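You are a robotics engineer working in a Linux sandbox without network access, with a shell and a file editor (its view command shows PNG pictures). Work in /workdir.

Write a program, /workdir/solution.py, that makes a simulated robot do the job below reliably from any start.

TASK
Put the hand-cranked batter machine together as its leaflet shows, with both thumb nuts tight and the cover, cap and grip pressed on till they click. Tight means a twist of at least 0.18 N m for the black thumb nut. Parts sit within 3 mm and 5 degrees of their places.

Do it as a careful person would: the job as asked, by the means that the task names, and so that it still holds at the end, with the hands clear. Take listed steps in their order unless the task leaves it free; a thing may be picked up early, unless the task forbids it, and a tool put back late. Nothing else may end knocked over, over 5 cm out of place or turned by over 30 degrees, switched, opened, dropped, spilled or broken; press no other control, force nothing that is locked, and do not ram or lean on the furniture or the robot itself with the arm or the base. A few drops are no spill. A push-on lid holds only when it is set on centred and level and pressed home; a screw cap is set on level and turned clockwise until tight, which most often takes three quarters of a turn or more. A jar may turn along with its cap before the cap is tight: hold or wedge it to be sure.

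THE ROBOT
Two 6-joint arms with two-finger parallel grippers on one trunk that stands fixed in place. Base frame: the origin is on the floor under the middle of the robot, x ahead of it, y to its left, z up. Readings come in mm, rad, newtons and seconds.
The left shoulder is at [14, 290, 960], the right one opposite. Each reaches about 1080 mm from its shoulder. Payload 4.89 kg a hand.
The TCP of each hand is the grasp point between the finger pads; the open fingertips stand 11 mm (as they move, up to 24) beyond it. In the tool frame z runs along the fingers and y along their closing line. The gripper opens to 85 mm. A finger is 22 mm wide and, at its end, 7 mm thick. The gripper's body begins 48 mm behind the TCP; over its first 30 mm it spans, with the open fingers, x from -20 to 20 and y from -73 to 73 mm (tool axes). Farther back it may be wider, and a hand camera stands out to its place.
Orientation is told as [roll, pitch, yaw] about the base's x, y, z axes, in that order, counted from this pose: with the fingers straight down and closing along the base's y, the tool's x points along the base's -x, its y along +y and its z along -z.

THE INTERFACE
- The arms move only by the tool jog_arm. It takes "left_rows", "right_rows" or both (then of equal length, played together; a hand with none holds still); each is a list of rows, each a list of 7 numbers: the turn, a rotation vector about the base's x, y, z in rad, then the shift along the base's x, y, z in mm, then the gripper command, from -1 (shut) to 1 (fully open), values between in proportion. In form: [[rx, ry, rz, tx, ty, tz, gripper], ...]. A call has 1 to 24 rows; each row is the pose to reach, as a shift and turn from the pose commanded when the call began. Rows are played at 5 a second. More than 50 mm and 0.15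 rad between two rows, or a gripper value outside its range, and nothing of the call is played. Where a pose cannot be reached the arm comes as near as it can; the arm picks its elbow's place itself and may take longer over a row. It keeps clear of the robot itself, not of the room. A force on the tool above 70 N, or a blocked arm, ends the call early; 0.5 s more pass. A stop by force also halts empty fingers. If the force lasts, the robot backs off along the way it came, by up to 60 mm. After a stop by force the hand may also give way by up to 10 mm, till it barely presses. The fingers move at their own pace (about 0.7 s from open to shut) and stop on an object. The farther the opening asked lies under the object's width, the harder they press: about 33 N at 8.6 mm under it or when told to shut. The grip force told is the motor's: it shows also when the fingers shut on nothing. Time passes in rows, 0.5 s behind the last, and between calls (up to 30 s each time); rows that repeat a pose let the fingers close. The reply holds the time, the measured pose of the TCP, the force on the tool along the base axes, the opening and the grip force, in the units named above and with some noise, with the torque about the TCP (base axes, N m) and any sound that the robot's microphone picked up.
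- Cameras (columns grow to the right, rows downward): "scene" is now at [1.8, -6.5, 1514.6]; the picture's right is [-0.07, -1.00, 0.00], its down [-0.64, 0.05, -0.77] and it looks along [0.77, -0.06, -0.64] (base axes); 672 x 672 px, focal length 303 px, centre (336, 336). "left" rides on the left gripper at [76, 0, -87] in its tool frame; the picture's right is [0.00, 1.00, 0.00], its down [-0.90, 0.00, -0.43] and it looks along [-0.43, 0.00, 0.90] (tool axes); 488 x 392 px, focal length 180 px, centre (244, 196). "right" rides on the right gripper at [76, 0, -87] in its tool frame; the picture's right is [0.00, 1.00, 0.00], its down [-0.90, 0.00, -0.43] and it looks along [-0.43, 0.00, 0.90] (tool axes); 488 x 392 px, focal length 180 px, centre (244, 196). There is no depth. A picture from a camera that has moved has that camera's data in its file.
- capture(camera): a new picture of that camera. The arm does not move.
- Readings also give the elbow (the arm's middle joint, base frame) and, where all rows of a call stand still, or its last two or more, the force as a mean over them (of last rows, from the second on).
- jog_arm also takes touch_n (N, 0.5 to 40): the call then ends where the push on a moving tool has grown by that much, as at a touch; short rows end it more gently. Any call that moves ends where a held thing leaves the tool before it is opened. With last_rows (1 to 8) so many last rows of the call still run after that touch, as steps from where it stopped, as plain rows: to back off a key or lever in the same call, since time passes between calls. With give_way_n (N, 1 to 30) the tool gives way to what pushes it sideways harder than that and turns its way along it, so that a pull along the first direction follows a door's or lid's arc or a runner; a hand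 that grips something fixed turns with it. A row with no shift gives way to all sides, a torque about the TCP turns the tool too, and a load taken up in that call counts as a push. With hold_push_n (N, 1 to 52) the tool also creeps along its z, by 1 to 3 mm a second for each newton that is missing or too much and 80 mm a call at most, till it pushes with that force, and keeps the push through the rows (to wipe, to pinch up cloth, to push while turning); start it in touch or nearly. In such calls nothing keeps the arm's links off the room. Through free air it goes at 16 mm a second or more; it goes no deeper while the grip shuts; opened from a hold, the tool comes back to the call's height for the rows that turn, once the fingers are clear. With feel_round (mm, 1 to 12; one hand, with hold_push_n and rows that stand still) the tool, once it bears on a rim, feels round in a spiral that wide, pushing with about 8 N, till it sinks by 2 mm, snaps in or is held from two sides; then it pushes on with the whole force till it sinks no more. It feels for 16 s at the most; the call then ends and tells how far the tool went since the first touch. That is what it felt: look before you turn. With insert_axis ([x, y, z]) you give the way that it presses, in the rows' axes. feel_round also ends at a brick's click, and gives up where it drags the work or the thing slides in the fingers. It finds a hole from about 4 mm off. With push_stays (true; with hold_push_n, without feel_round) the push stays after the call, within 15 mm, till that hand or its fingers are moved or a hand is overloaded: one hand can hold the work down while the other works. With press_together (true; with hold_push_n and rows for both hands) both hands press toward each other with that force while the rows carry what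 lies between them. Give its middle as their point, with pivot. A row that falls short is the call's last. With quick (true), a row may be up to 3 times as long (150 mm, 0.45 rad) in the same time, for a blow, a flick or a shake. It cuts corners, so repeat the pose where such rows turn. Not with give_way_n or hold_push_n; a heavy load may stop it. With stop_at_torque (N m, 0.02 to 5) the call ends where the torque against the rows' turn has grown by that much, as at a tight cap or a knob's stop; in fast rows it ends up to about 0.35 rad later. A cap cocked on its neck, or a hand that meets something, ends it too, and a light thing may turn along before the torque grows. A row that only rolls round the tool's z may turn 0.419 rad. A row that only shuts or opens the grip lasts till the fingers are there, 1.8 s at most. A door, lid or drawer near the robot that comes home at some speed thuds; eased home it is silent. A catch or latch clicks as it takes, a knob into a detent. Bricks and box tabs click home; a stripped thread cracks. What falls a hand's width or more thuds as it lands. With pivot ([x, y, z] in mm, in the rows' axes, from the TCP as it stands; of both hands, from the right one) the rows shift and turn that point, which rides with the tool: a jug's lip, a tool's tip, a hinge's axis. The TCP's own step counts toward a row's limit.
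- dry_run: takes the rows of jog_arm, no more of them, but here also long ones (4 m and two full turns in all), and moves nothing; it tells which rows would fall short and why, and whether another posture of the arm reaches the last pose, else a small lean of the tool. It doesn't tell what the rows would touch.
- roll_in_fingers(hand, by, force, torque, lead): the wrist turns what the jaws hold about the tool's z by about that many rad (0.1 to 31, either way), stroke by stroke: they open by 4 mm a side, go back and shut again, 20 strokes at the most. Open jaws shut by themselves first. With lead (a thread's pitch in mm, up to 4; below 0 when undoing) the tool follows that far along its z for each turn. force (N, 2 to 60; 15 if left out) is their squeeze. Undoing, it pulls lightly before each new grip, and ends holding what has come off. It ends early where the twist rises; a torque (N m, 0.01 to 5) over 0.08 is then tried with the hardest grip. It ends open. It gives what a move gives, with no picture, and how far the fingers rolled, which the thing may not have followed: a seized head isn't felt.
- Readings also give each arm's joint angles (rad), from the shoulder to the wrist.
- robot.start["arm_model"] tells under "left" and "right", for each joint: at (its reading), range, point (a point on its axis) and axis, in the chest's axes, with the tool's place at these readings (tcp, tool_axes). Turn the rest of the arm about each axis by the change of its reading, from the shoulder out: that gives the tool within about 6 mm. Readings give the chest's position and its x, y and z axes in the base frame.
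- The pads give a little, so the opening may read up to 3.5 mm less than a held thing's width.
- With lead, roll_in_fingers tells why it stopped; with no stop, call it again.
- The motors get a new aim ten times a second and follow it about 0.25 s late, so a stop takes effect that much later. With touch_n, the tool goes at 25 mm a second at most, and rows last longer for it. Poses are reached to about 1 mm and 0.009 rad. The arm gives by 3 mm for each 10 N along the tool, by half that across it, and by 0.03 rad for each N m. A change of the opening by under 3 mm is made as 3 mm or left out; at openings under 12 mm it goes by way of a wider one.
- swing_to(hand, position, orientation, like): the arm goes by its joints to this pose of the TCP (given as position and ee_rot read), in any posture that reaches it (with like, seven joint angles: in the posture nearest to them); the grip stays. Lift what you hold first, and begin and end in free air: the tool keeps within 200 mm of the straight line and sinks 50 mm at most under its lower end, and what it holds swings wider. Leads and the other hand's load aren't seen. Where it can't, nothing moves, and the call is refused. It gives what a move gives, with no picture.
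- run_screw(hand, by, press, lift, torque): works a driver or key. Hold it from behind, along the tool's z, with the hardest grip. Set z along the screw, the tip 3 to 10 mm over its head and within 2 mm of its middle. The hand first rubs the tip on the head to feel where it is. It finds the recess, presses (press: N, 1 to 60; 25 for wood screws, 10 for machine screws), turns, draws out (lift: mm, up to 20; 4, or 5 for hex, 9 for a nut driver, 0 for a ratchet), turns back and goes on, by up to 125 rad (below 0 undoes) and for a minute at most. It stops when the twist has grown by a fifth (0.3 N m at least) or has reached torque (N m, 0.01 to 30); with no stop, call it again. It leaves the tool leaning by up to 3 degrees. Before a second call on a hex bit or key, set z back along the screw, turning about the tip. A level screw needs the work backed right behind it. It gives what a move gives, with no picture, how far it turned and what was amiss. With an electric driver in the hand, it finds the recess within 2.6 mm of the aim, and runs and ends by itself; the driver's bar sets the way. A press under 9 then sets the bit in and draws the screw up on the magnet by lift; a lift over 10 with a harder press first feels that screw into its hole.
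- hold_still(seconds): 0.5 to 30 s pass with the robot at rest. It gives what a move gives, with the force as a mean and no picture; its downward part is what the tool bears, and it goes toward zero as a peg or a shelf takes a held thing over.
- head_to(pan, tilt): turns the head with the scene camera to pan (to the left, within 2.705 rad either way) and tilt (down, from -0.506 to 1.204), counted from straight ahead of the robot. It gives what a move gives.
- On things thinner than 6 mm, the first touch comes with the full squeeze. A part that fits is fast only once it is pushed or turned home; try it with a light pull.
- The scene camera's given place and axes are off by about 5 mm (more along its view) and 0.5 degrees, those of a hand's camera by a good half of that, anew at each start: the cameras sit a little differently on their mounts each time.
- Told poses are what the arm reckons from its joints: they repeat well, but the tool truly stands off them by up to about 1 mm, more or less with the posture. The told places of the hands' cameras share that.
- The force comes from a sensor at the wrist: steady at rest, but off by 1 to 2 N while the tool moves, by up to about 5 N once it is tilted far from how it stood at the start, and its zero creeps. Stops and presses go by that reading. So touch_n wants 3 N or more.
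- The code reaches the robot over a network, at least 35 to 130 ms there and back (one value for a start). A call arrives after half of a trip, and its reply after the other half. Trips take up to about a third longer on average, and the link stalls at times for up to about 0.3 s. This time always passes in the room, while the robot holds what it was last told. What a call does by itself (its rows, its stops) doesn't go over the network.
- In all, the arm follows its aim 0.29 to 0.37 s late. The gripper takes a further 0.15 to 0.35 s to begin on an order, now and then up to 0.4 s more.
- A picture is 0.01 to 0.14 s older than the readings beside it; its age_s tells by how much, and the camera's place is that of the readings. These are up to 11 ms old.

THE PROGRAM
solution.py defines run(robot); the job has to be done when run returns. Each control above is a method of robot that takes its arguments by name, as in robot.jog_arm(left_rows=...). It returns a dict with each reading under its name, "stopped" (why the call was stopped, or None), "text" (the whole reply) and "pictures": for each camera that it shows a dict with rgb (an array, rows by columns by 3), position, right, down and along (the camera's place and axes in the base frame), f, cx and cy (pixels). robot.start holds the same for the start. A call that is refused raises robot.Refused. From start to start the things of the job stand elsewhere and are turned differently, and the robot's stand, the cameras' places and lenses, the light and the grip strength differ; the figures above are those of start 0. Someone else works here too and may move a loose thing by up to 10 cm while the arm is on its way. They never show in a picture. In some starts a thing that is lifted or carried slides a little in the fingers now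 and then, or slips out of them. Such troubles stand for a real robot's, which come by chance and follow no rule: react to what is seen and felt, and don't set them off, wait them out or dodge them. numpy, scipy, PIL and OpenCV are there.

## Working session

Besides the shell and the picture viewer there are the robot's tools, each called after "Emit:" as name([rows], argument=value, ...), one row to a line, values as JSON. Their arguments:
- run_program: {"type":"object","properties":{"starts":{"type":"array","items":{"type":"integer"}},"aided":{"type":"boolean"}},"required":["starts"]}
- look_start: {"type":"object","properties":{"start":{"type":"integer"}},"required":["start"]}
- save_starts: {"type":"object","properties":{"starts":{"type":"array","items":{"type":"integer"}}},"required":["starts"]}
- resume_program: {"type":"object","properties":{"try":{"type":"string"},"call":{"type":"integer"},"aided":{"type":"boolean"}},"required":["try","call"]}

Start 0 reads:
time_s: 0.0
left_position: [550.3, 106.3, 1071.4]
left_ee_rot: [0.0, 0.0, 0.0]
left_force: [0.0, 0.0, 0.0]
left_wrist_torque: [0.0, 0.0, 0.0]
left_width: 85.0
left_finger_force: 0.0
left_joint angles: [0.337, 0.188, 0.0, 1.546, 1.735, 1.571, 0.337]
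left_elbow: [133.0, 386.9, 1377.1]
right_position: [529.4, -358.4, 1062.8]
right_ee_rot: [0.0, 0.0, 0.0]
right_force: [0.0, 0.0, 0.0]
right_wrist_torque: [0.0, 0.0, 0.0]
right_width: 85.0
right_finger_force: 0.1
right_joint angles: [-0.157, -0.07, 0.0, 1.843, 1.773, 1.571, -0.157]
right_elbow: [32.0, -408.1, 1384.1]
chest position: [-0.2, -0.1, 960.1]
chest axes: [[1.0, 0.0, 0.0], [0.0, 1.0, 0.0], [0.0, 0.0, 1.0]]
head pan, tilt: [-0.075, 0.691]
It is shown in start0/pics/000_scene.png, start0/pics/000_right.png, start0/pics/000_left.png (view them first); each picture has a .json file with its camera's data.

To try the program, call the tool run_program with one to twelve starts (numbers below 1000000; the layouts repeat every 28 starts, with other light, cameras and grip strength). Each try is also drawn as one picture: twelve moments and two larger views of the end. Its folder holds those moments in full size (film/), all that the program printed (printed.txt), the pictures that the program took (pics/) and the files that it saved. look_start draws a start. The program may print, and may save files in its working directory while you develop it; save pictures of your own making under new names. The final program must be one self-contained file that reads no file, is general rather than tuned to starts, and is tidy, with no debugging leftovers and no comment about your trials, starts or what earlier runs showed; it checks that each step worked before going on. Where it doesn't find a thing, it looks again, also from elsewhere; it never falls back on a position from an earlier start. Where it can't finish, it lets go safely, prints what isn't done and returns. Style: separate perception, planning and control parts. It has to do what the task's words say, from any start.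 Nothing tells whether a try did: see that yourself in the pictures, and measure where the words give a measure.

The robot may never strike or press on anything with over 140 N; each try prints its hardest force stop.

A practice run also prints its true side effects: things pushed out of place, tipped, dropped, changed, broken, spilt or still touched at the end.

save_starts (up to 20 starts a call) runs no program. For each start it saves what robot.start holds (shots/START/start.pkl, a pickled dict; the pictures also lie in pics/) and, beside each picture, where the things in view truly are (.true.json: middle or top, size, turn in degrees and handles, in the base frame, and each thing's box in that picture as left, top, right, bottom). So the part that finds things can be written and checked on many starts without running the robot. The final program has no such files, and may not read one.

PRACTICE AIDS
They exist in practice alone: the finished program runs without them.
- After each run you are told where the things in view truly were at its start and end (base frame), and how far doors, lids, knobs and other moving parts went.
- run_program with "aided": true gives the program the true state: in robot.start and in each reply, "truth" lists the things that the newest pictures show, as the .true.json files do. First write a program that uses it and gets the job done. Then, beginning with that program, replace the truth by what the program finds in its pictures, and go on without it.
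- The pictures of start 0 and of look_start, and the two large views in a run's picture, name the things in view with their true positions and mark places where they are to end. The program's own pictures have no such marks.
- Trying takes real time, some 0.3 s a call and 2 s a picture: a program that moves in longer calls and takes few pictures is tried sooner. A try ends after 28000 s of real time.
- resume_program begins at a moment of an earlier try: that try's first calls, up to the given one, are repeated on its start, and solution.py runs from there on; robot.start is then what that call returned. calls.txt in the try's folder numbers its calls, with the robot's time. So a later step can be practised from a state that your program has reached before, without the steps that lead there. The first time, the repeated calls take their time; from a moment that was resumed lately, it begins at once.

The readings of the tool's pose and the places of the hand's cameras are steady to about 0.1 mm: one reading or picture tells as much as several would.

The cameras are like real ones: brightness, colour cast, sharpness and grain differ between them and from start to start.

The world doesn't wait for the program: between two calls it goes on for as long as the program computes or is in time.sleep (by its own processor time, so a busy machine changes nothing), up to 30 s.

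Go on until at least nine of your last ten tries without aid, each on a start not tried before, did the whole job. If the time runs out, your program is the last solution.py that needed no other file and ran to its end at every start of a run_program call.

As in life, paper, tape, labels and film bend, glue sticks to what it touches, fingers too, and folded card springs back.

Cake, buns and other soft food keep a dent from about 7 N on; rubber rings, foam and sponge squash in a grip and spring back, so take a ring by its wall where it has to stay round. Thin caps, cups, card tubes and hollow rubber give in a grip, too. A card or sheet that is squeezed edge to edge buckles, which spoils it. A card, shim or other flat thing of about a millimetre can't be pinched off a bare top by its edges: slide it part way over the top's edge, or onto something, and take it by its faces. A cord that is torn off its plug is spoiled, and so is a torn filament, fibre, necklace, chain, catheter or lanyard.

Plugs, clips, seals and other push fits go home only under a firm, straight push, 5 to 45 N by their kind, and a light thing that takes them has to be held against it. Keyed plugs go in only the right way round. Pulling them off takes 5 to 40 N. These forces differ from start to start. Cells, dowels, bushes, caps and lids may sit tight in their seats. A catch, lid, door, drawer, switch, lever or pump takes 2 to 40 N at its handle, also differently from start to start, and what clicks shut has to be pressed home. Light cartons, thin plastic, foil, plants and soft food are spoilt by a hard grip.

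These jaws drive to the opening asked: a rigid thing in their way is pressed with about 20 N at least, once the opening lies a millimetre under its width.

```bash
cd /workdir; ls -laR . | head -50; cat start0/pics/*.json; nproc; free -g
```

```text
.:
total 16
drwxr-xr-x  4 agent agent 4096 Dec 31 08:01 .
drwxr-xr-x 22 root  root  4096 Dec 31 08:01 ..
drwxr-xr-x  2 agent agent 4096 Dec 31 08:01 pics
drwxr-xr-x  3 agent agent 4096 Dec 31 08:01 start0

./pics:
total 8
drwxr-xr-x 2 agent agent 4096 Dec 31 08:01 .
drwxr-xr-x 4 agent agent 4096 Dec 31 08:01 ..

./start0:
total 12
drwxr-xr-x 3 agent agent 4096 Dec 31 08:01 .
drwxr-xr-x 4 agent agent 4096 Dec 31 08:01 ..
drwxr-xr-x 2 agent agent 4096 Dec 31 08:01 pics

./start0/pics:
total 1124
drwxr-xr-x 2 agent agent   4096 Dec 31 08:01 .
drwxr-xr-x 3 agent agent   4096 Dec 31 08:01 ..
-rw-r--r-- 1 agent agent    195 Jan  1  1970 000_left.json
-rw-r--r-- 1 agent agent 313785 Jan  1  1970 000_left.png
-rw-r--r-- 1 agent agent    194 Jan  1  1970 000_right.json
-rw-r--r-- 1 agent agent 266062 Jan  1  1970 000_right.png
-rw-r--r-- 1 agent agent    194 Jan  1  1970 000_scene.json
-rw-r--r-- 1 agent agent 545186 Jan  1  1970 000_scene.png
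{"position": [474.2, 106.6, 1157.6], "right": [-0.0005, 1.0, -0.0021], "down": [0.9029, 0.0013, 0.4299], "along": [0.4299, -0.0017, -0.9029], "f": 180.0, "cx": 244.0, "cy": 196.0, "age_s": 0.019}{"position": [453.6, -358.3, 1149.0], "right": [-0.0001, 1.0, -0.0018], "down": [0.903, 0.0008, 0.4296], "along": [0.4296, -0.0016, -0.903], "f": 180.0, "cx": 244.0, "cy": 196.0, "age_s": 0.045}{"position": [1.8, -6.5, 1514.6], "right": [-0.0742, -0.9972, 0.0], "down": [-0.6357, 0.0473, -0.7705], "along": [0.7683, -0.0571, -0.6375], "f": 303.4, "cx": 336.0, "cy": 336.0, "age_s": 0.042}2
               total        used        free      shared  buff/cache   available
Mem:               3           0           3           0           0           3
Swap:              0           0           0
```

View /workdir/start0/pics/000_scene.png

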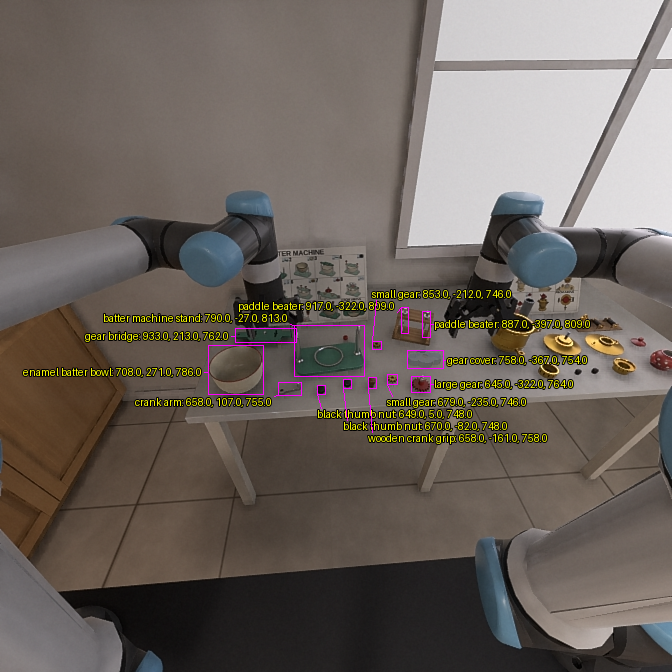

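View /workdir/start0/pics/000_right.png

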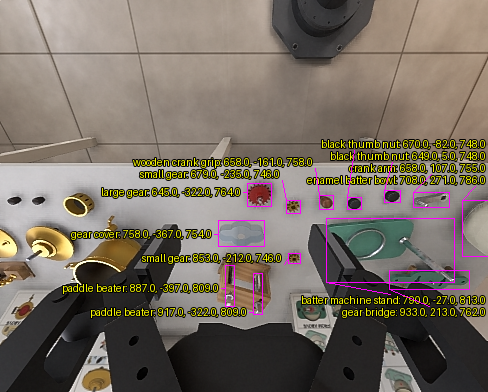

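View /workdir/start0/pics/000_left.png

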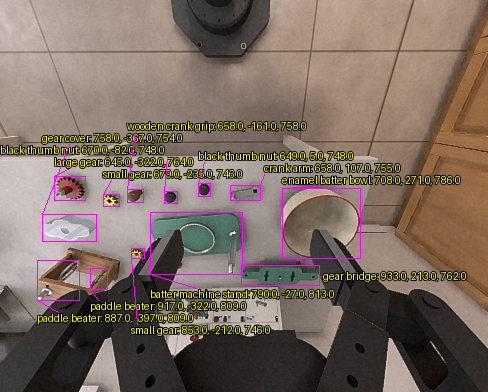

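Emit:
save_starts(starts=[0,1,2,3,4,5,6,7,8,9,10,11,12,13,14,15,16,17,18,19])

```text
shots/0: start.pkl, pics/000_scene.true.json, pics/000_right.true.json, pics/000_left.true.json
shots/1: start.pkl, pics/000_scene.true.json, pics/000_right.true.json, pics/000_left.true.json
shots/2: start.pkl, pics/000_scene.true.json, pics/000_right.true.json, pics/000_left.true.json
shots/3: start.pkl, pics/000_scene.true.json, pics/000_right.true.json, pics/000_left.true.json
shots/4: start.pkl, pics/000_scene.true.json, pics/000_right.true.json, pics/000_left.true.json
shots/5: start.pkl, pics/000_scene.true.json, pics/000_right.true.json, pics/000_left.true.json
shots/6: start.pkl, pics/000_scene.true.json, pics/000_right.true.json, pics/000_left.true.json
shots/7: start.pkl, pics/000_scene.true.json, pics/000_right.true.json, pics/000_left.true.json
shots/8: start.pkl, pics/000_scene.true.json, pics/000_right.true.json, pics/000_left.true.json
shots/9: start.pkl, pics/000_scene.true.json, pics/000_right.true.json, pics/000_left.true.json
shots/10: start.pkl, pics/000_scene.true.json, pics/000_right.true.json, pics/000_left.true.json
shots/11: start.pkl, pics/000_scene.true.json, pics/000_right.true.json, pics/000_left.true.json
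shots/12: start.pkl, pics/000_scene.true.json, pics/000_right.true.json, pics/000_left.true.json
shots/13: start.pkl, pics/000_scene.true.json, pics/000_right.true.json, pics/000_left.true.json
shots/14: start.pkl, pics/000_scene.true.json, pics/000_right.true.json, pics/000_left.true.json
shots/15: start.pkl, pics/000_scene.true.json, pics/000_right.true.json, pics/000_left.true.json
shots/16: start.pkl, pics/000_scene.true.json, pics/000_right.true.json, pics/000_left.true.json
shots/17: start.pkl, pics/000_scene.true.json, pics/000_right.true.json, pics/000_left.true.json
shots/18: start.pkl, pics/000_scene.true.json, pics/000_right.true.json, pics/000_left.true.json
shots/19: start.pkl, pics/000_scene.true.json, pics/000_right.true.json, pics/000_left.true.json
```

Emit:
save_starts(starts=[20,21,22,23,24,25,26,27])

```text
shots/20: start.pkl, pics/000_scene.true.json, pics/000_right.true.json, pics/000_left.true.json
shots/21: start.pkl, pics/000_scene.true.json, pics/000_right.true.json, pics/000_left.true.json
shots/22: start.pkl, pics/000_scene.true.json, pics/000_right.true.json, pics/000_left.true.json
shots/23: start.pkl, pics/000_scene.true.json, pics/000_right.true.json, pics/000_left.true.json
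shots/24: start.pkl, pics/000_scene.true.json, pics/000_right.true.json, pics/000_left.true.json
shots/25: start.pkl, pics/000_scene.true.json, pics/000_right.true.json, pics/000_left.true.json
shots/26: start.pkl, pics/000_scene.true.json, pics/000_right.true.json, pics/000_left.true.json
shots/27: start.pkl, pics/000_scene.true.json, pics/000_right.true.json, pics/000_left.true.json
```

```bash
cd /workdir; ls shots/0 shots/0/pics; cat shots/0/pics/000_scene.true.json; echo; python3 -c "
import pickle
d=pickle.load(open('shots/0/start.pkl','rb'))
for k,v in d.items():
    if k=='pictures':
        for c,p in v.items(): print(c,{a:(b if a!='rgb' else b.shape) for a,b in p.items()})
    else: print(k,repr(v))
"; python3 -V; pip list 2>/dev/null
```

```text
shots/0:
pics
start.pkl

shots/0/pics:
000_left.json
000_left.png
000_left.true.json
000_right.json
000_right.png
000_right.true.json
000_scene.json
000_scene.png
000_scene.true.json
{"time_s": 0.0, "things": [{"name": "batter machine stand", "centre": [790.0, -27.0, 813.0], "size": [244.0, 132.0, 146.0], "yaw": -84.0, "tilt": 0, "foot_top_z": [740.0, 886.0], "box": [294, 325, 364, 376]}, {"name": "enamel batter bowl", "centre": [708.0, 271.0, 786.0], "size": [162.0, 162.0, 92.0], "yaw": -113.0, "tilt": 0, "foot_top_z": [740.0, 832.0], "box": [208, 345, 263, 394]}, {"name": "gear bridge", "centre": [933.0, 213.0, 762.0], "size": [240.0, 74.0, 21.0], "yaw": -92.0, "tilt": 0, "foot_top_z": [752.0, 773.0], "box": [235, 328, 296, 342]}, {"name": "paddle beater", "centre": [917.0, -322.0, 809.0], "size": [22.0, 40.0, 115.0], "yaw": -112.0, "tilt": 0, "foot_top_z": [752.0, 867.0], "box": [401, 307, 408, 333]}, {"name": "small gear", "centre": [679.0, -235.0, 746.0], "size": [31.0, 32.0, 12.0], "yaw": -64.0, "tilt": 0, "foot_top_z":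 [740.0, 752.0], "box": [387, 374, 397, 384]}, {"name": "paddle beater", "centre": [887.0, -397.0, 809.0], "size": [22.0, 40.0, 115.0], "yaw": -112.0, "tilt": 0, "foot_top_z": [752.0, 867.0], "box": [422, 311, 430, 337]}, {"name": "small gear", "centre": [853.0, -212.0, 746.0], "size": [31.0, 32.0, 12.0], "yaw": -83.0, "tilt": 0, "foot_top_z": [740.0, 752.0], "box": [372, 341, 381, 349]}, {"name": "large gear", "centre": [645.0, -322.0, 764.0], "size": [59.0, 58.0, 49.0], "yaw": -113.0, "tilt": 0, "foot_top_z": [740.0, 789.0], "box": [411, 376, 430, 392]}, {"name": "crank arm", "centre": [658.0, 107.0, 755.0], "size": [75.0, 24.0, 30.0], "yaw": -77.0, "tilt": 0, "foot_top_z": [740.0, 770.0], "box": [278, 382, 301, 395]}, {"name": "black thumb nut", "centre": [649.0, 5.0, 748.0], "size": [28.0, 28.0, 17.0], "yaw": -107.0, "tilt": 0, "foot_top_z": [740.0, 757.0], "box": [317, 385, 325, 394]}, {"name": "black thumb nut", "centre": [670.0, -82.0, 748.0], "size": [28.0, 28.0, 17.0], "yaw": -91.0, "tilt": 0, "foot_top_z": [740.0, 757.0], "box": [343, 379, 351, 388]}, {"name": "gear cover", "centre": [758.0, -367.0, 754.0], "size": [124.0, 69.0, 28.0], "yaw": -90.0, "tilt": 0, "foot_top_z": [740.0, 767.0], "box": [407, 350, 443, 368]}, {"name": "wooden crank grip", "centre": [658.0, -161.0, 758.0], "size": [26.0, 26.0, 36.0], "yaw": -108.0, "tilt": 0, "foot_top_z": [740.0, 776.0], "box": [368, 377, 376, 388]}]}
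stopped None
text 'time_s: 0.0\nleft_position: [550.3, 106.3, 1071.4]\nleft_ee_rot: [0.0, 0.0, 0.0]\nleft_force: [0.0, 0.0, 0.0]\nleft_wrist_torque: [0.0, 0.0, 0.0]\nleft_width: 85.0\nleft_finger_force: 0.0\nleft_joint angles: [0.337, 0.188, 0.0, 1.546, 1.735, 1.571, 0.337]\nleft_elbow: [133.0, 386.9, 1377.1]\nright_position: [529.4, -358.4, 1062.8]\nright_ee_rot: [0.0, 0.0, 0.0]\nright_force: [0.0, 0.0, 0.0]\nright_wrist_torque: [0.0, 0.0, 0.0]\nright_width: 85.0\nright_finger_force: 0.1\nright_joint angles: [-0.157, -0.07, 0.0, 1.843, 1.773, 1.571, -0.157]\nright_elbow: [32.0, -408.1, 1384.1]\nchest position: [-0.2, -0.1, 960.1]\nchest axes: [[1.0, 0.0, 0.0], [0.0, 1.0, 0.0], [0.0, 0.0, 1.0]]\nhead pan, tilt: [-0.075, 0.691]'
time_s 0.0
left_position [550.3, 106.3, 1071.4]
left_ee_rot [0.0, 0.0, 0.0]
left_force [0.0, 0.0, 0.0]
left_wrist_torque [0.0, 0.0, 0.0]
left_width 85.0
left_finger_force 0.0
left_joint angles [0.337, 0.188, 0.0, 1.546, 1.735, 1.571, 0.337]
left_elbow [133.0, 386.9, 1377.1]
right_position [529.4, -358.4, 1062.8]
right_ee_rot [0.0, 0.0, 0.0]
right_force [0.0, 0.0, 0.0]
right_wrist_torque [0.0, 0.0, 0.0]
right_width 85.0
right_finger_force 0.1
right_joint angles [-0.157, -0.07, 0.0, 1.843, 1.773, 1.571, -0.157]
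right_elbow [32.0, -408.1, 1384.1]
chest position [-0.2, -0.1, 960.1]
chest axes [[1.0, 0.0, 0.0], [0.0, 1.0, 0.0], [0.0, 0.0, 1.0]]
head pan, tilt [-0.075, 0.691]
scene {'position': array([   1.8,   -6.5, 1514.6]), 'right': array([-0.0742, -0.9972,  0.    ]), 'down': array([-0.6357,  0.0473, -0.7705]), 'along': array([ 0.7683, -0.0571, -0.6375]), 'f': 303.4, 'cx': 336.0, 'cy': 336.0, 'age_s': 0.042, 'rgb': (672, 672, 3)}
right {'position': array([ 453.6, -358.3, 1149. ]), 'right': array([-1.0e-04,  1.0e+00, -1.8e-03]), 'down': array([9.030e-01, 8.000e-04, 4.296e-01]), 'along': array([ 0.4296, -0.0016, -0.903 ]), 'f': 180.0, 'cx': 244.0, 'cy': 196.0, 'age_s': 0.045, 'rgb': (392, 488, 3)}
left {'position': array([ 474.2,  106.6, 1157.6]), 'right': array([-5.0e-04,  1.0e+00, -2.1e-03]), 'down': array([0.9029, 0.0013, 0.4299]), 'along': array([ 0.4299, -0.0017, -0.9029]), 'f': 180.0, 'cx': 244.0, 'cy': 196.0, 'age_s': 0.019, 'rgb': (392, 488, 3)}
arm_model {'left': {'at': [0.33632, 0.18867, 0.0, 1.54654, 1.73468, 1.57045, 0.33667], 'range': [[-2.96706, 2.96706], [-1.65806, 1.95477], [0.0, 0.0], [0.03491, 2.86234], [-1.15192, 4.76475], [-2.96706, 2.96706], [-3.05433, 3.05433]], 'point': [[60.0, 420.0, 0.0], [14.5, 289.7, 0.0], [14.5, 289.7, 0.0], [132.9, 387.1, 417.5], [498.0, 259.4, 353.3], [456.0, 139.6, 353.3], [550.4, 106.5, 253.2]], 'axis': [[0.0, 0.0, -1.0], [0.3301, 0.944, 0.0], [0.0, 0.0, 0.0], [0.3301, 0.944, 0.0], [-0.3301, -0.944, 0.0], [0.944, -0.3301, -0.0005], [0.0006, 0.0001, 1.0]], 'slides': [False, False, False, False, False, False, False], 'tcp': [550.3, 106.5, 111.2], 'tool_axes': [[-1.0, -0.0003, 0.0006], [-0.0003, 1.0, -0.0001], [-0.0006, -0.0001, -1.0]]}, 'right': {'at': [-0.15673, -0.06964, 0.0, 1.84377, 1.77343, 1.5708, -0.15673], 'range': [[-2.96706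, 2.96706], [-1.65806, 1.95477], [0.0, 0.0], [0.03491, 2.86234], [-1.15192, 4.76475], [-2.96706, 2.96706], [-3.05433, 3.05433]], 'point': [[60.0, -420.0, 0.0], [81.6, -283.7, 0.0], [81.6, -283.7, 0.0], [31.9, -408.5, 424.0], [411.1, -468.4, 344.8], [430.9, -343.0, 344.8], [529.6, -358.6, 244.8]], 'axis': [[0.0, 0.0, 1.0], [0.1562, 0.9877, 0.0], [0.0, 0.0, 0.0], [0.1562, 0.9877, 0.0], [-0.1562, -0.9877, 0.0], [-0.9877, 0.1562, 0.0007], [-0.0007, 0.0002, -1.0]], 'slides': [False, False, False, False, False, False, False], 'tcp': [529.5, -358.6, 102.7], 'tool_axes': [[-1.0, 0.0, 0.0007], [0.0, 1.0, 0.0002], [-0.0007, 0.0002, -1.0]]}}
Python 3.13.15
```

```bash
cd /workdir; mkdir -p w; python3 -c "
from PIL import Image
im=Image.open('shots/0/pics/000_scene.png').crop((190,230,470,420)).resize((1400,950),Image.LANCZOS); im.save('w/a.png')
import numpy,scipy,cv2;print(numpy.__version__,scipy.__version__,cv2.__version__)
import json
for s in range(28):
    th={}
    T=json.load(open(f'shots/{s}/pics/000_scene.true.json'))['things']
    print(s,len(T))
    for t in T: print('   ',t['name'],t['centre'],t['size'],t['yaw'],t['tilt'],t['foot_top_z'],{k:v for k,v in t.items() if k not in ('name','centre','size','yaw','tilt','foot_top_z','box')} or '')
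" > w/all.txt; head -90 w/all.txt; python3 -c "import matplotlib" ; which gcc g++
```

```text
2.3.5 1.16.1 4.12.0
0 13
    batter machine stand [790.0, -27.0, 813.0] [244.0, 132.0, 146.0] -84.0 0 [740.0, 886.0] 
    enamel batter bowl [708.0, 271.0, 786.0] [162.0, 162.0, 92.0] -113.0 0 [740.0, 832.0] 
    gear bridge [933.0, 213.0, 762.0] [240.0, 74.0, 21.0] -92.0 0 [752.0, 773.0] 
    paddle beater [917.0, -322.0, 809.0] [22.0, 40.0, 115.0] -112.0 0 [752.0, 867.0] 
    small gear [679.0, -235.0, 746.0] [31.0, 32.0, 12.0] -64.0 0 [740.0, 752.0] 
    paddle beater [887.0, -397.0, 809.0] [22.0, 40.0, 115.0] -112.0 0 [752.0, 867.0] 
    small gear [853.0, -212.0, 746.0] [31.0, 32.0, 12.0] -83.0 0 [740.0, 752.0] 
    large gear [645.0, -322.0, 764.0] [59.0, 58.0, 49.0] -113.0 0 [740.0, 789.0] 
    crank arm [658.0, 107.0, 755.0] [75.0, 24.0, 30.0] -77.0 0 [740.0, 770.0] 
    black thumb nut [649.0, 5.0, 748.0] [28.0, 28.0, 17.0] -107.0 0 [740.0, 757.0] 
    black thumb nut [670.0, -82.0, 748.0] [28.0, 28.0, 17.0] -91.0 0 [740.0, 757.0] 
    gear cover [758.0, -367.0, 754.0] [124.0, 69.0, 28.0] -90.0 0 [740.0, 767.0] 
    wooden crank grip [658.0, -161.0, 758.0] [26.0, 26.0, 36.0] -108.0 0 [740.0, 776.0] 
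1 14
    batter machine stand [790.0, -32.0, 813.0] [244.0, 132.0, 146.0] -110.0 0 [740.0, 886.0] 
    enamel batter bowl [738.0, 290.0, 786.0] [162.0, 162.0, 92.0] -77.0 0 [740.0, 832.0] 
    gear bridge [908.0, 252.0, 762.0] [240.0, 74.0, 21.0] -88.0 0 [752.0, 773.0] 
    paddle beater [936.0, -300.0, 809.0] [22.0, 40.0, 115.0] -112.0 0 [752.0, 867.0] 
    small gear [624.0, -194.0, 746.0] [31.0, 32.0, 12.0] -70.0 0 [740.0, 752.0] 
    paddle beater [906.0, -375.0, 809.0] [22.0, 40.0, 115.0] -112.0 0 [752.0, 867.0] 
    small gear [688.0, -209.0, 746.0] [31.0, 32.0, 12.0] -89.0 0 [740.0, 752.0] 
    large gear [667.0, -301.0, 764.0] [59.0, 58.0, 49.0] -107.0 0 [740.0, 789.0] 
    crank arm [639.0, 118.0, 755.0] [75.0, 24.0, 30.0] -88.0 0 [740.0, 770.0] 
    black thumb nut [649.0, 20.0, 748.0] [28.0, 28.0, 17.0] -91.0 0 [740.0, 757.0] 
    black thumb nut [650.0, -47.0, 748.0] [28.0, 28.0, 17.0] -107.0 0 [740.0, 757.0] 
    gear cover [798.0, -376.0, 754.0] [124.0, 69.0, 28.0] -93.0 0 [740.0, 767.0] 
    red hub cap [932.0, -149.0, 747.0] [20.0, 20.0, 14.0] -86.0 0 [740.0, 754.0] 
    wooden crank grip [646.0, -124.0, 758.0] [26.0, 26.0, 36.0] -82.0 0 [740.0, 776.0] 
2 16
    batter machine stand [800.0, -39.0, 813.0] [244.0, 132.0, 146.0] -85.0 0 [740.0, 886.0] 
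    enamel batter bowl [728.0, 260.0, 786.0] [162.0, 162.0, 92.0] -88.0 0 [740.0, 832.0] 
    gear bridge [909.0, 251.0, 762.0] [240.0, 74.0, 21.0] -103.0 0 [752.0, 773.0] 
    paddle beater [901.0, -312.0, 809.0] [22.0, 40.0, 115.0] -97.0 0 [752.0, 867.0] 
    small gear [668.0, -221.0, 746.0] [31.0, 32.0, 12.0] -90.0 0 [740.0, 752.0] 
    paddle beater [892.0, -393.0, 809.0] [22.0, 40.0, 115.0] -97.0 0 [752.0, 867.0] 
    small gear [739.0, -236.0, 746.0] [31.0, 32.0, 12.0] -96.0 0 [740.0, 752.0] 
    large gear [638.0, -296.0, 764.0] [59.0, 58.0, 49.0] -74.0 0 [740.0, 789.0] 
    crank arm [635.0, 121.0, 755.0] [75.0, 24.0, 30.0] -110.0 0 [740.0, 770.0] 
    black thumb nut [619.0, 9.0, 748.0] [28.0, 28.0, 17.0] -114.0 0 [740.0, 757.0] 
    black thumb nut [676.0, -71.0, 748.0] [28.0, 28.0, 17.0] -81.0 0 [740.0, 757.0] 
    gear cover [729.0, -376.0, 754.0] [124.0, 69.0, 28.0] -86.0 0 [740.0, 767.0] 
    red hub cap [696.0, -147.0, 747.0] [20.0, 20.0, 14.0] -100.0 0 [740.0, 754.0] 
    wooden crank grip [642.0, -154.0, 758.0] [26.0, 26.0, 36.0] -114.0 0 [740.0, 776.0] 
    drying rest [909.0, 251.0, 746.0] [124.0, 84.0, 12.0] -103.0 0 [740.0, 752.0] 
    beater holder [897.0, -353.0, 792.0] [144.0, 84.0, 104.0] -97.0 0 [740.0, 844.0] 
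3 14
    batter machine stand [756.0, -25.0, 813.0] [244.0, 132.0, 146.0] -90.0 0 [740.0, 886.0] 
    enamel batter bowl [687.0, 260.0, 786.0] [162.0, 162.0, 92.0] -100.0 0 [740.0, 832.0] 
    gear bridge [890.0, 253.0, 762.0] [240.0, 74.0, 21.0] -72.0 0 [752.0, 773.0] 
    paddle beater [998.0, -322.0, 809.0] [22.0, 40.0, 115.0] -90.0 0 [752.0, 867.0] 
    small gear [652.0, -190.0, 746.0] [31.0, 32.0, 12.0] -75.0 0 [740.0, 752.0] 
    paddle beater [998.0, -403.0, 809.0] [22.0, 40.0, 115.0] -90.0 0 [752.0, 867.0] 
    small gear [744.0, -205.0, 746.0] [31.0, 32.0, 12.0] -75.0 0 [740.0, 752.0] 
    large gear [680.0, -329.0, 764.0] [59.0, 58.0, 49.0] -114.0 0 [740.0, 789.0] 
    crank arm [642.0, 109.0, 755.0] [75.0, 24.0, 30.0] -68.0 0 [740.0, 770.0] 
    black thumb nut [653.0, 19.0, 748.0] [28.0, 28.0, 17.0] -101.0 0 [740.0, 757.0] 
    black thumb nut [626.0, -71.0, 748.0] [28.0, 28.0, 17.0] -86.0 0 [740.0, 757.0] 
    gear cover [895.0, -255.0, 754.0] [124.0, 69.0, 28.0] -81.0 0 [740.0, 767.0] 
    red hub cap [885.0, -142.0, 747.0] [20.0, 20.0, 14.0] -73.0 0 [740.0, 754.0] 
    wooden crank grip [633.0, -130.0, 758.0] [26.0, 26.0, 36.0] -82.0 0 [740.0, 776.0] 
4 14
    batter machine stand [772.0, -30.0, 813.0] [244.0, 132.0, 146.0] -77.0 0 [740.0, 886.0] 
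    enamel batter bowl [706.0, 231.0, 786.0] [162.0, 162.0, 92.0] -74.0 0 [740.0, 832.0] 
    gear bridge [875.0, 263.0, 762.0] [240.0, 74.0, 21.0] -90.0 0 [752.0, 773.0] 
    paddle beater [976.0, -289.0, 809.0] [22.0, 40.0, 115.0] -88.0 0 [752.0, 867.0] 
    small gear [640.0, -183.0, 746.0] [31.0, 32.0, 12.0] -69.0 0 [740.0, 752.0] 
    paddle beater [978.0, -370.0, 809.0] [22.0, 40.0, 115.0] -88.0 0 [752.0, 867.0] 
    small gear [700.0, -230.0, 746.0] [31.0, 32.0, 12.0] -77.0 0 [740.0, 752.0] 
    large gear [674.0, -339.0, 764.0] [59.0, 58.0, 49.0] -107.0 0 [740.0, 789.0] 
    crank arm [619.0, 74.0, 755.0] [75.0, 24.0, 30.0] -79.0 0 [740.0, 770.0] 
    black thumb nut [651.0, -6.0, 748.0] [28.0, 28.0, 17.0] -92.0 0 [740.0, 757.0] 
    black thumb nut [634.0, -66.0, 748.0] [28.0, 28.0, 17.0] -77.0 0 [740.0, 757.0] 
    gear cover [833.0, -305.0, 754.0] [124.0, 69.0, 28.0] -93.0 0 [740.0, 767.0] 
    red hub cap [923.0, -205.0, 747.0] [20.0, 20.0, 14.0] -71.0 0 [740.0, 754.0] 
    wooden crank grip [638.0, -116.0, 758.0] [26.0, 26.0, 36.0] -82.0 0 [740.0, 776.0] 
5 14
    batter machine stand [765.0, -35.0, 813.0] [244.0, 132.0, 146.0] -81.0 0 [740.0, 886.0] 
    enamel batter bowl [690.0, 238.0, 786.0] [162.0, 162.0, 92.0] -93.0 0 [740.0, 832.0] 
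    gear bridge [903.0, 259.0, 762.0] [240.0, 74.0, 21.0] -107.0 0 [752.0, 773.0] 
    paddle beater [944.0, -342.0, 809.0] [22.0, 40.0, 115.0] -84.0 0 [752.0, 867.0] 
    small gear [635.0, -203.0, 746.0] [31.0, 32.0, 12.0] -93.0 0 [740.0, 752.0] 
    paddle beater [953.0, -423.0, 809.0] [22.0, 40.0, 115.0] -84.0 0 [752.0, 867.0] 
    small gear [696.0, -208.0, 746.0] [31.0, 32.0, 12.0] -80.0 0 [740.0, 752.0] 
    large gear [641.0, -295.0, 764.0] [59.0, 58.0, 49.0] -69.0 0 [740.0, 789.0] 
    crank arm [650.0, 87.0, 755.0] [75.0, 24.0, 30.0] -89.0 0 [740.0, 770.0] 
    black thumb nut [638.0, 9.0, 748.0] [28.0, 28.0, 17.0] -94.0 0 [740.0, 757.0] 
    black thumb nut [628.0, -60.0, 748.0] [28.0, 28.0, 17.0] -88.0 0 [740.0, 757.0] 
    gear cover [773.0, -319.0, 754.0] [124.0, 69.0, 28.0] -62.0 0 [740.0, 767.0] Traceback (most recent call last):
  File "<string>", line 1, in <module>
    import matplotlib
ModuleNotFoundError: No module named 'matplotlib'
which: no gcc in (/usr/local/sbin:/usr/local/bin:/usr/sbin:/usr/bin:/sbin:/bin)
which: no g++ in (/usr/local/sbin:/usr/local/bin:/usr/sbin:/usr/bin:/sbin:/bin)
```

View /workdir/w/a.png

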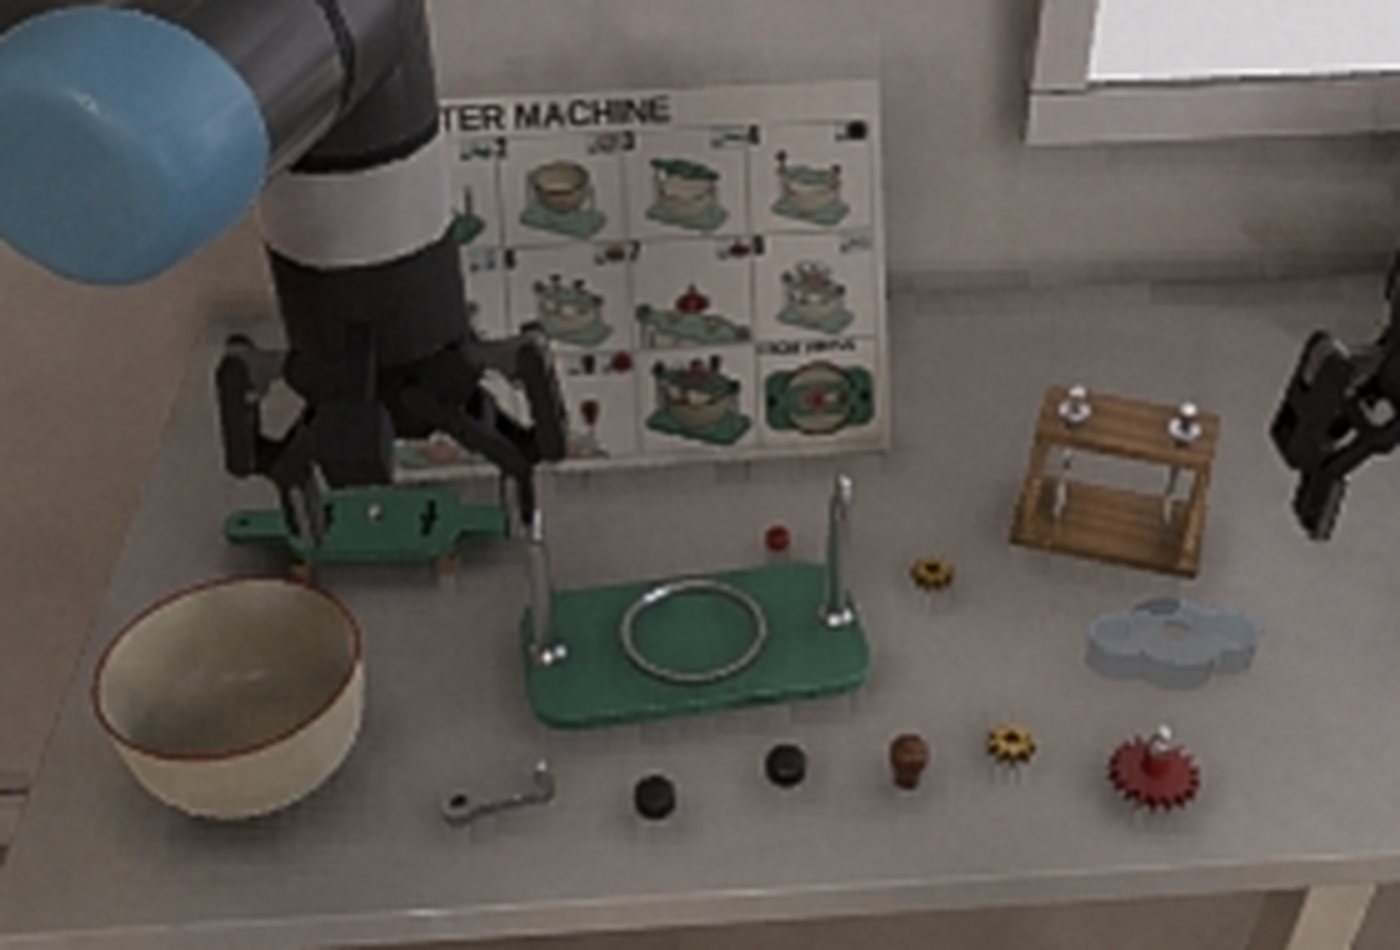

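```bash
cd /workdir; python3 -c "
from PIL import Image
for k in range(2):
    M=Image.new('RGB',(1800,1500))
    for i in range(15):
        s=k*15+i
        if s>27: break
        im=Image.open(f'shots/{s}/pics/000_scene.png').crop((156,240,516,420)).resize((600,300),Image.LANCZOS)
        M.paste(im,((i%3)*600,(i//3)*300))
    M.save(f'w/m{k}.png')
import json,collections,numpy as np
D=collections.defaultdict(list)
for s in range(28):
    seen={}
    for c in ('scene','left','right'):
        for t in json.load(open(f'shots/{s}/pics/000_{c}.true.json'))['things']:
            seen[(t['name'],tuple(t['centre']))]=t
    for t in seen.values(): D[t['name']].append(t['centre']+t['size']+[t['yaw']])
for n,v in D.items():
    v=np.array(v); print(n,len(v),v.min(0),v.max(0))
import pickle
for s in range(28):
    d=pickle.load(open(f'shots/{s}/start.pkl','rb'))
    print(s,d['left_position'],d['right_position'],d['chest position'],d['head pan, tilt'],d['pictures']['scene']['f'],d['pictures']['left']['f'],d['pictures']['right']['f'],d['pictures']['scene']['position'])
"
```

```text
batter machine stand 28 [ 744.  -55.  813.  244.  132.  146. -110.] [823.  12. 813. 244. 132. 146. -74.]
enamel batter bowl 28 [ 678.  212.  786.  162.  162.   92. -113.] [740. 290. 786. 162. 162.  92. -66.]
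gear bridge 28 [ 854.  110.  762.  240.   74.   21. -107.] [933. 278. 762. 240.  74.  21. -71.]
paddle beater 56 [ 875. -436.  809.   22.   40.  115. -121.] [ 998. -229.  809.   22.   40.  115.  -55.]
small gear 56 [ 611. -264.  746.   31.   32.   12. -123.] [ 861. -100.  746.   31.   32.   12.  -59.]
large gear 28 [ 636. -348.  764.   59.   58.   49. -120.] [ 685. -282.  764.   59.   58.   49.  -69.]
crank arm 28 [ 603.   11.  755.   75.   24.   30. -123.] [703. 121. 755.  75.  24.  30. -68.]
black thumb nut 56 [ 610. -185.  748.   28.   28.   17. -121.] [762.  97. 748.  28.  28.  17. -56.]
gear cover 28 [ 729. -376.  754.  124.   69.   28. -121.] [ 898. -207.  754.  124.   69.   28.  -62.]
wooden crank grip 28 [ 605. -239.  758.   26.   26.   36. -124.] [746. -53. 758.  26.  26.  36. -64.]
red hub cap 25 [ 678. -256.  747.   20.   20.   14. -128.] [938. -80. 747.  20.  20.  14. -56.]
drying rest 10 [ 854.  159.  746.  124.   84.   12. -103.] [912. 278. 746. 124.  84.  12. -71.]
beater holder 11 [ 878. -378.  792.  144.   84.  104. -121.] [ 941. -268.  792.  144.   84.  104.  -55.]
samovar urn 5 [ 786. -695.  796.  182.  174.  112.  -90.] [ 786. -695.  796.  182.  174.  112.  -90.]
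vent ring 1 [ 670. -770.  752.   54.   54.   24.  -90.] [ 670. -770.  752.   54.   54.   24.  -90.]
0 [550.3, 106.3, 1071.4] [529.4, -358.4, 1062.8] [-0.2, -0.1, 960.1] [-0.075, 0.691] 303.4 180.0 180.0 [   1.8   -6.5 1514.6]
1 [548.5, 113.8, 1024.5] [527.3, -330.5, 1021.7] [0.0, -0.1, 960.1] [0.042, 0.62] 260.0 180.0 180.0 [   6.3    3.9 1519.9]
2 [642.7, 172.9, 1017.9] [592.7, -449.4, 1018.4] [-0.0, -0.0, 960.1] [0.019, 0.653] 340.4 180.0 180.0 [   3.5    1.7 1518.1]
3 [538.5, 155.8, 1014.3] [513.1, -299.0, 1073.5] [-0.2, -0.1, 960.0] [-0.082, 0.644] 318.2 180.0 180.0 [   3.4   -7.4 1518.8]
4 [550.6, 106.5, 1008.1] [474.7, -367.9, 1032.4] [0.1, 0.0, 960.0] [0.038, 0.77] 274.7 180.0 180.0 [-1.5000e+00  3.2000e+00  1.5078e+03]
5 [544.4, 134.3, 1069.9] [527.2, -397.3, 1078.2] [0.0, 0.0, 960.1] [-0.054, 0.829] 329.7 180.0 180.0 [  -4.5   -4.5 1502.9]
6 [550.2, 106.5, 1089.7] [637.1, -482.1, 1091.9] [0.1, -0.0, 960.2] [-0.051, 0.702] 303.4 180.0 180.0 [ 1.5000e+00 -4.4000e+00  1.5138e+03]
7 [537.5, 158.2, 1092.8] [546.2, -325.5, 1062.2] [-0.2, -0.0, 960.1] [-0.094, 0.658] 261.2 180.0 180.0 [   2.9   -8.4 1517.6]
8 [625.7, 163.5, 1028.0] [549.3, -393.5, 1022.2] [0.1, -0.2, 960.1] [0.044, 0.853] 342.4 180.0 180.0 [  -5.7    3.5 1501. ]
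9 [544.0, 135.0, 985.8] [620.2, -346.9, 986.6] [0.1, 0.1, 960.0] [-0.093, 0.794] 315.0 180.0 180.0 [  -2.9   -7.6 1505.9]
10 [630.4, 124.9, 1022.9] [594.5, -386.2, 1019.2] [0.2, 0.1, 960.0] [-0.063, 0.759] 301.1 180.0 180.0 [-1.1000e+00 -5.4000e+00  1.5086e+03]
11 [551.0, 102.0, 1029.0] [613.1, -394.9, 1082.7] [-0.0, -0.1, 959.9] [0.073, 0.787] 341.9 180.0 180.0 [  -2.5    6.1 1506.4]
12 [552.5, 93.3, 1005.1] [542.8, -395.2, 1038.8] [-0.0, -0.0, 960.0] [0.089, 0.656] 256.8 180.0 180.0 [   3.     8.  1517.7]
13 [587.5, 150.2, 1087.6] [562.0, -284.8, 1034.5] [-0.0, -0.0, 959.9] [0.026, 0.915] 306.5 180.0 180.0 [  -9.1    2.  1496.1]
14 [553.1, 91.7, 1068.9] [612.4, -372.2, 1046.5] [-0.1, -0.0, 960.1] [-0.066, 0.859] 263.1 180.0 180.0 [  -6.1   -5.3 1500.5]
15 [535.2, 166.3, 1050.9] [631.0, -350.5, 988.0] [-0.1, 0.0, 960.1] [0.0, 0.763] 262.3 180.0 180.0 [-1.1000e+00  0.0000e+00  1.5084e+03]
16 [704.7, 228.2, 1001.0] [495.7, -368.3, 1053.8] [-0.1, 0.3, 960.0] [-0.068, 0.768] 253.3 180.0 180.0 [  -1.6   -5.8 1508. ]
17 [572.2, 183.2, 1009.2] [590.0, -324.4, 991.5] [-0.0, -0.0, 960.0] [0.007, 0.78] 260.6 180.0 180.0 [-1.900e+00  6.000e-01  1.507e+03]
18 [531.2, 179.2, 1094.4] [520.5, -360.4, 1054.3] [-0.0, 0.1, 959.9] [0.019, 0.642] 292.6 180.0 180.0 [   3.9    1.7 1519. ]
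19 [547.9, 118.6, 1094.3] [605.5, -407.3, 1055.7] [0.0, -0.1, 960.2] [-0.051, 0.894] 313.4 180.0 180.0 [  -8.    -4.1 1497.8]
20 [654.8, 210.6, 990.4] [596.6, -389.8, 1005.9] [-0.1, -0.1, 959.9] [-0.091, 0.745] 261.5 180.0 180.0 [-7.00e-01 -7.70e+00  1.51e+03]
21 [617.0, 191.7, 1046.3] [531.5, -404.1, 1083.1] [0.1, -0.1, 960.1] [0.059, 0.644] 270.6 180.0 180.0 [   3.7    5.3 1518.8]
22 [686.7, 208.3, 1028.1] [538.1, -371.8, 1092.9] [0.0, -0.1, 959.9] [-0.01, 0.932] 260.0 180.0 180.0 [-1.0200e+01 -8.0000e-01  1.4948e+03]
23 [552.5, 91.0, 1030.4] [537.0, -413.3, 1026.6] [-0.0, -0.1, 960.0] [-0.01, 0.773] 253.5 180.0 180.0 [-1.6000e+00 -8.0000e-01  1.5075e+03]
24 [577.5, 154.4, 1083.8] [567.6, -366.4, 1025.0] [0.2, 0.0, 960.0] [-0.054, 0.634] 304.2 180.0 180.0 [   4.1   -4.8 1519.8]
25 [623.6, 185.6, 1075.2] [569.3, -435.2, 999.9] [0.0, -0.1, 960.0] [0.016, 0.766] 263.7 180.0 180.0 [-1.3000e+00  1.3000e+00  1.5081e+03]
26 [555.3, 77.1, 1023.4] [518.4, -337.4, 1085.2] [0.0, -0.1, 959.9] [0.021, 0.773] 251.8 180.0 180.0 [  -1.6    1.8 1507.5]
27 [542.5, 140.6, 1044.4] [505.1, -316.7, 1048.2] [0.1, 0.1, 960.0] [-0.084, 0.764] 284.8 180.0 180.0 [-1.5000e+00 -7.0000e+00  1.5082e+03]
```

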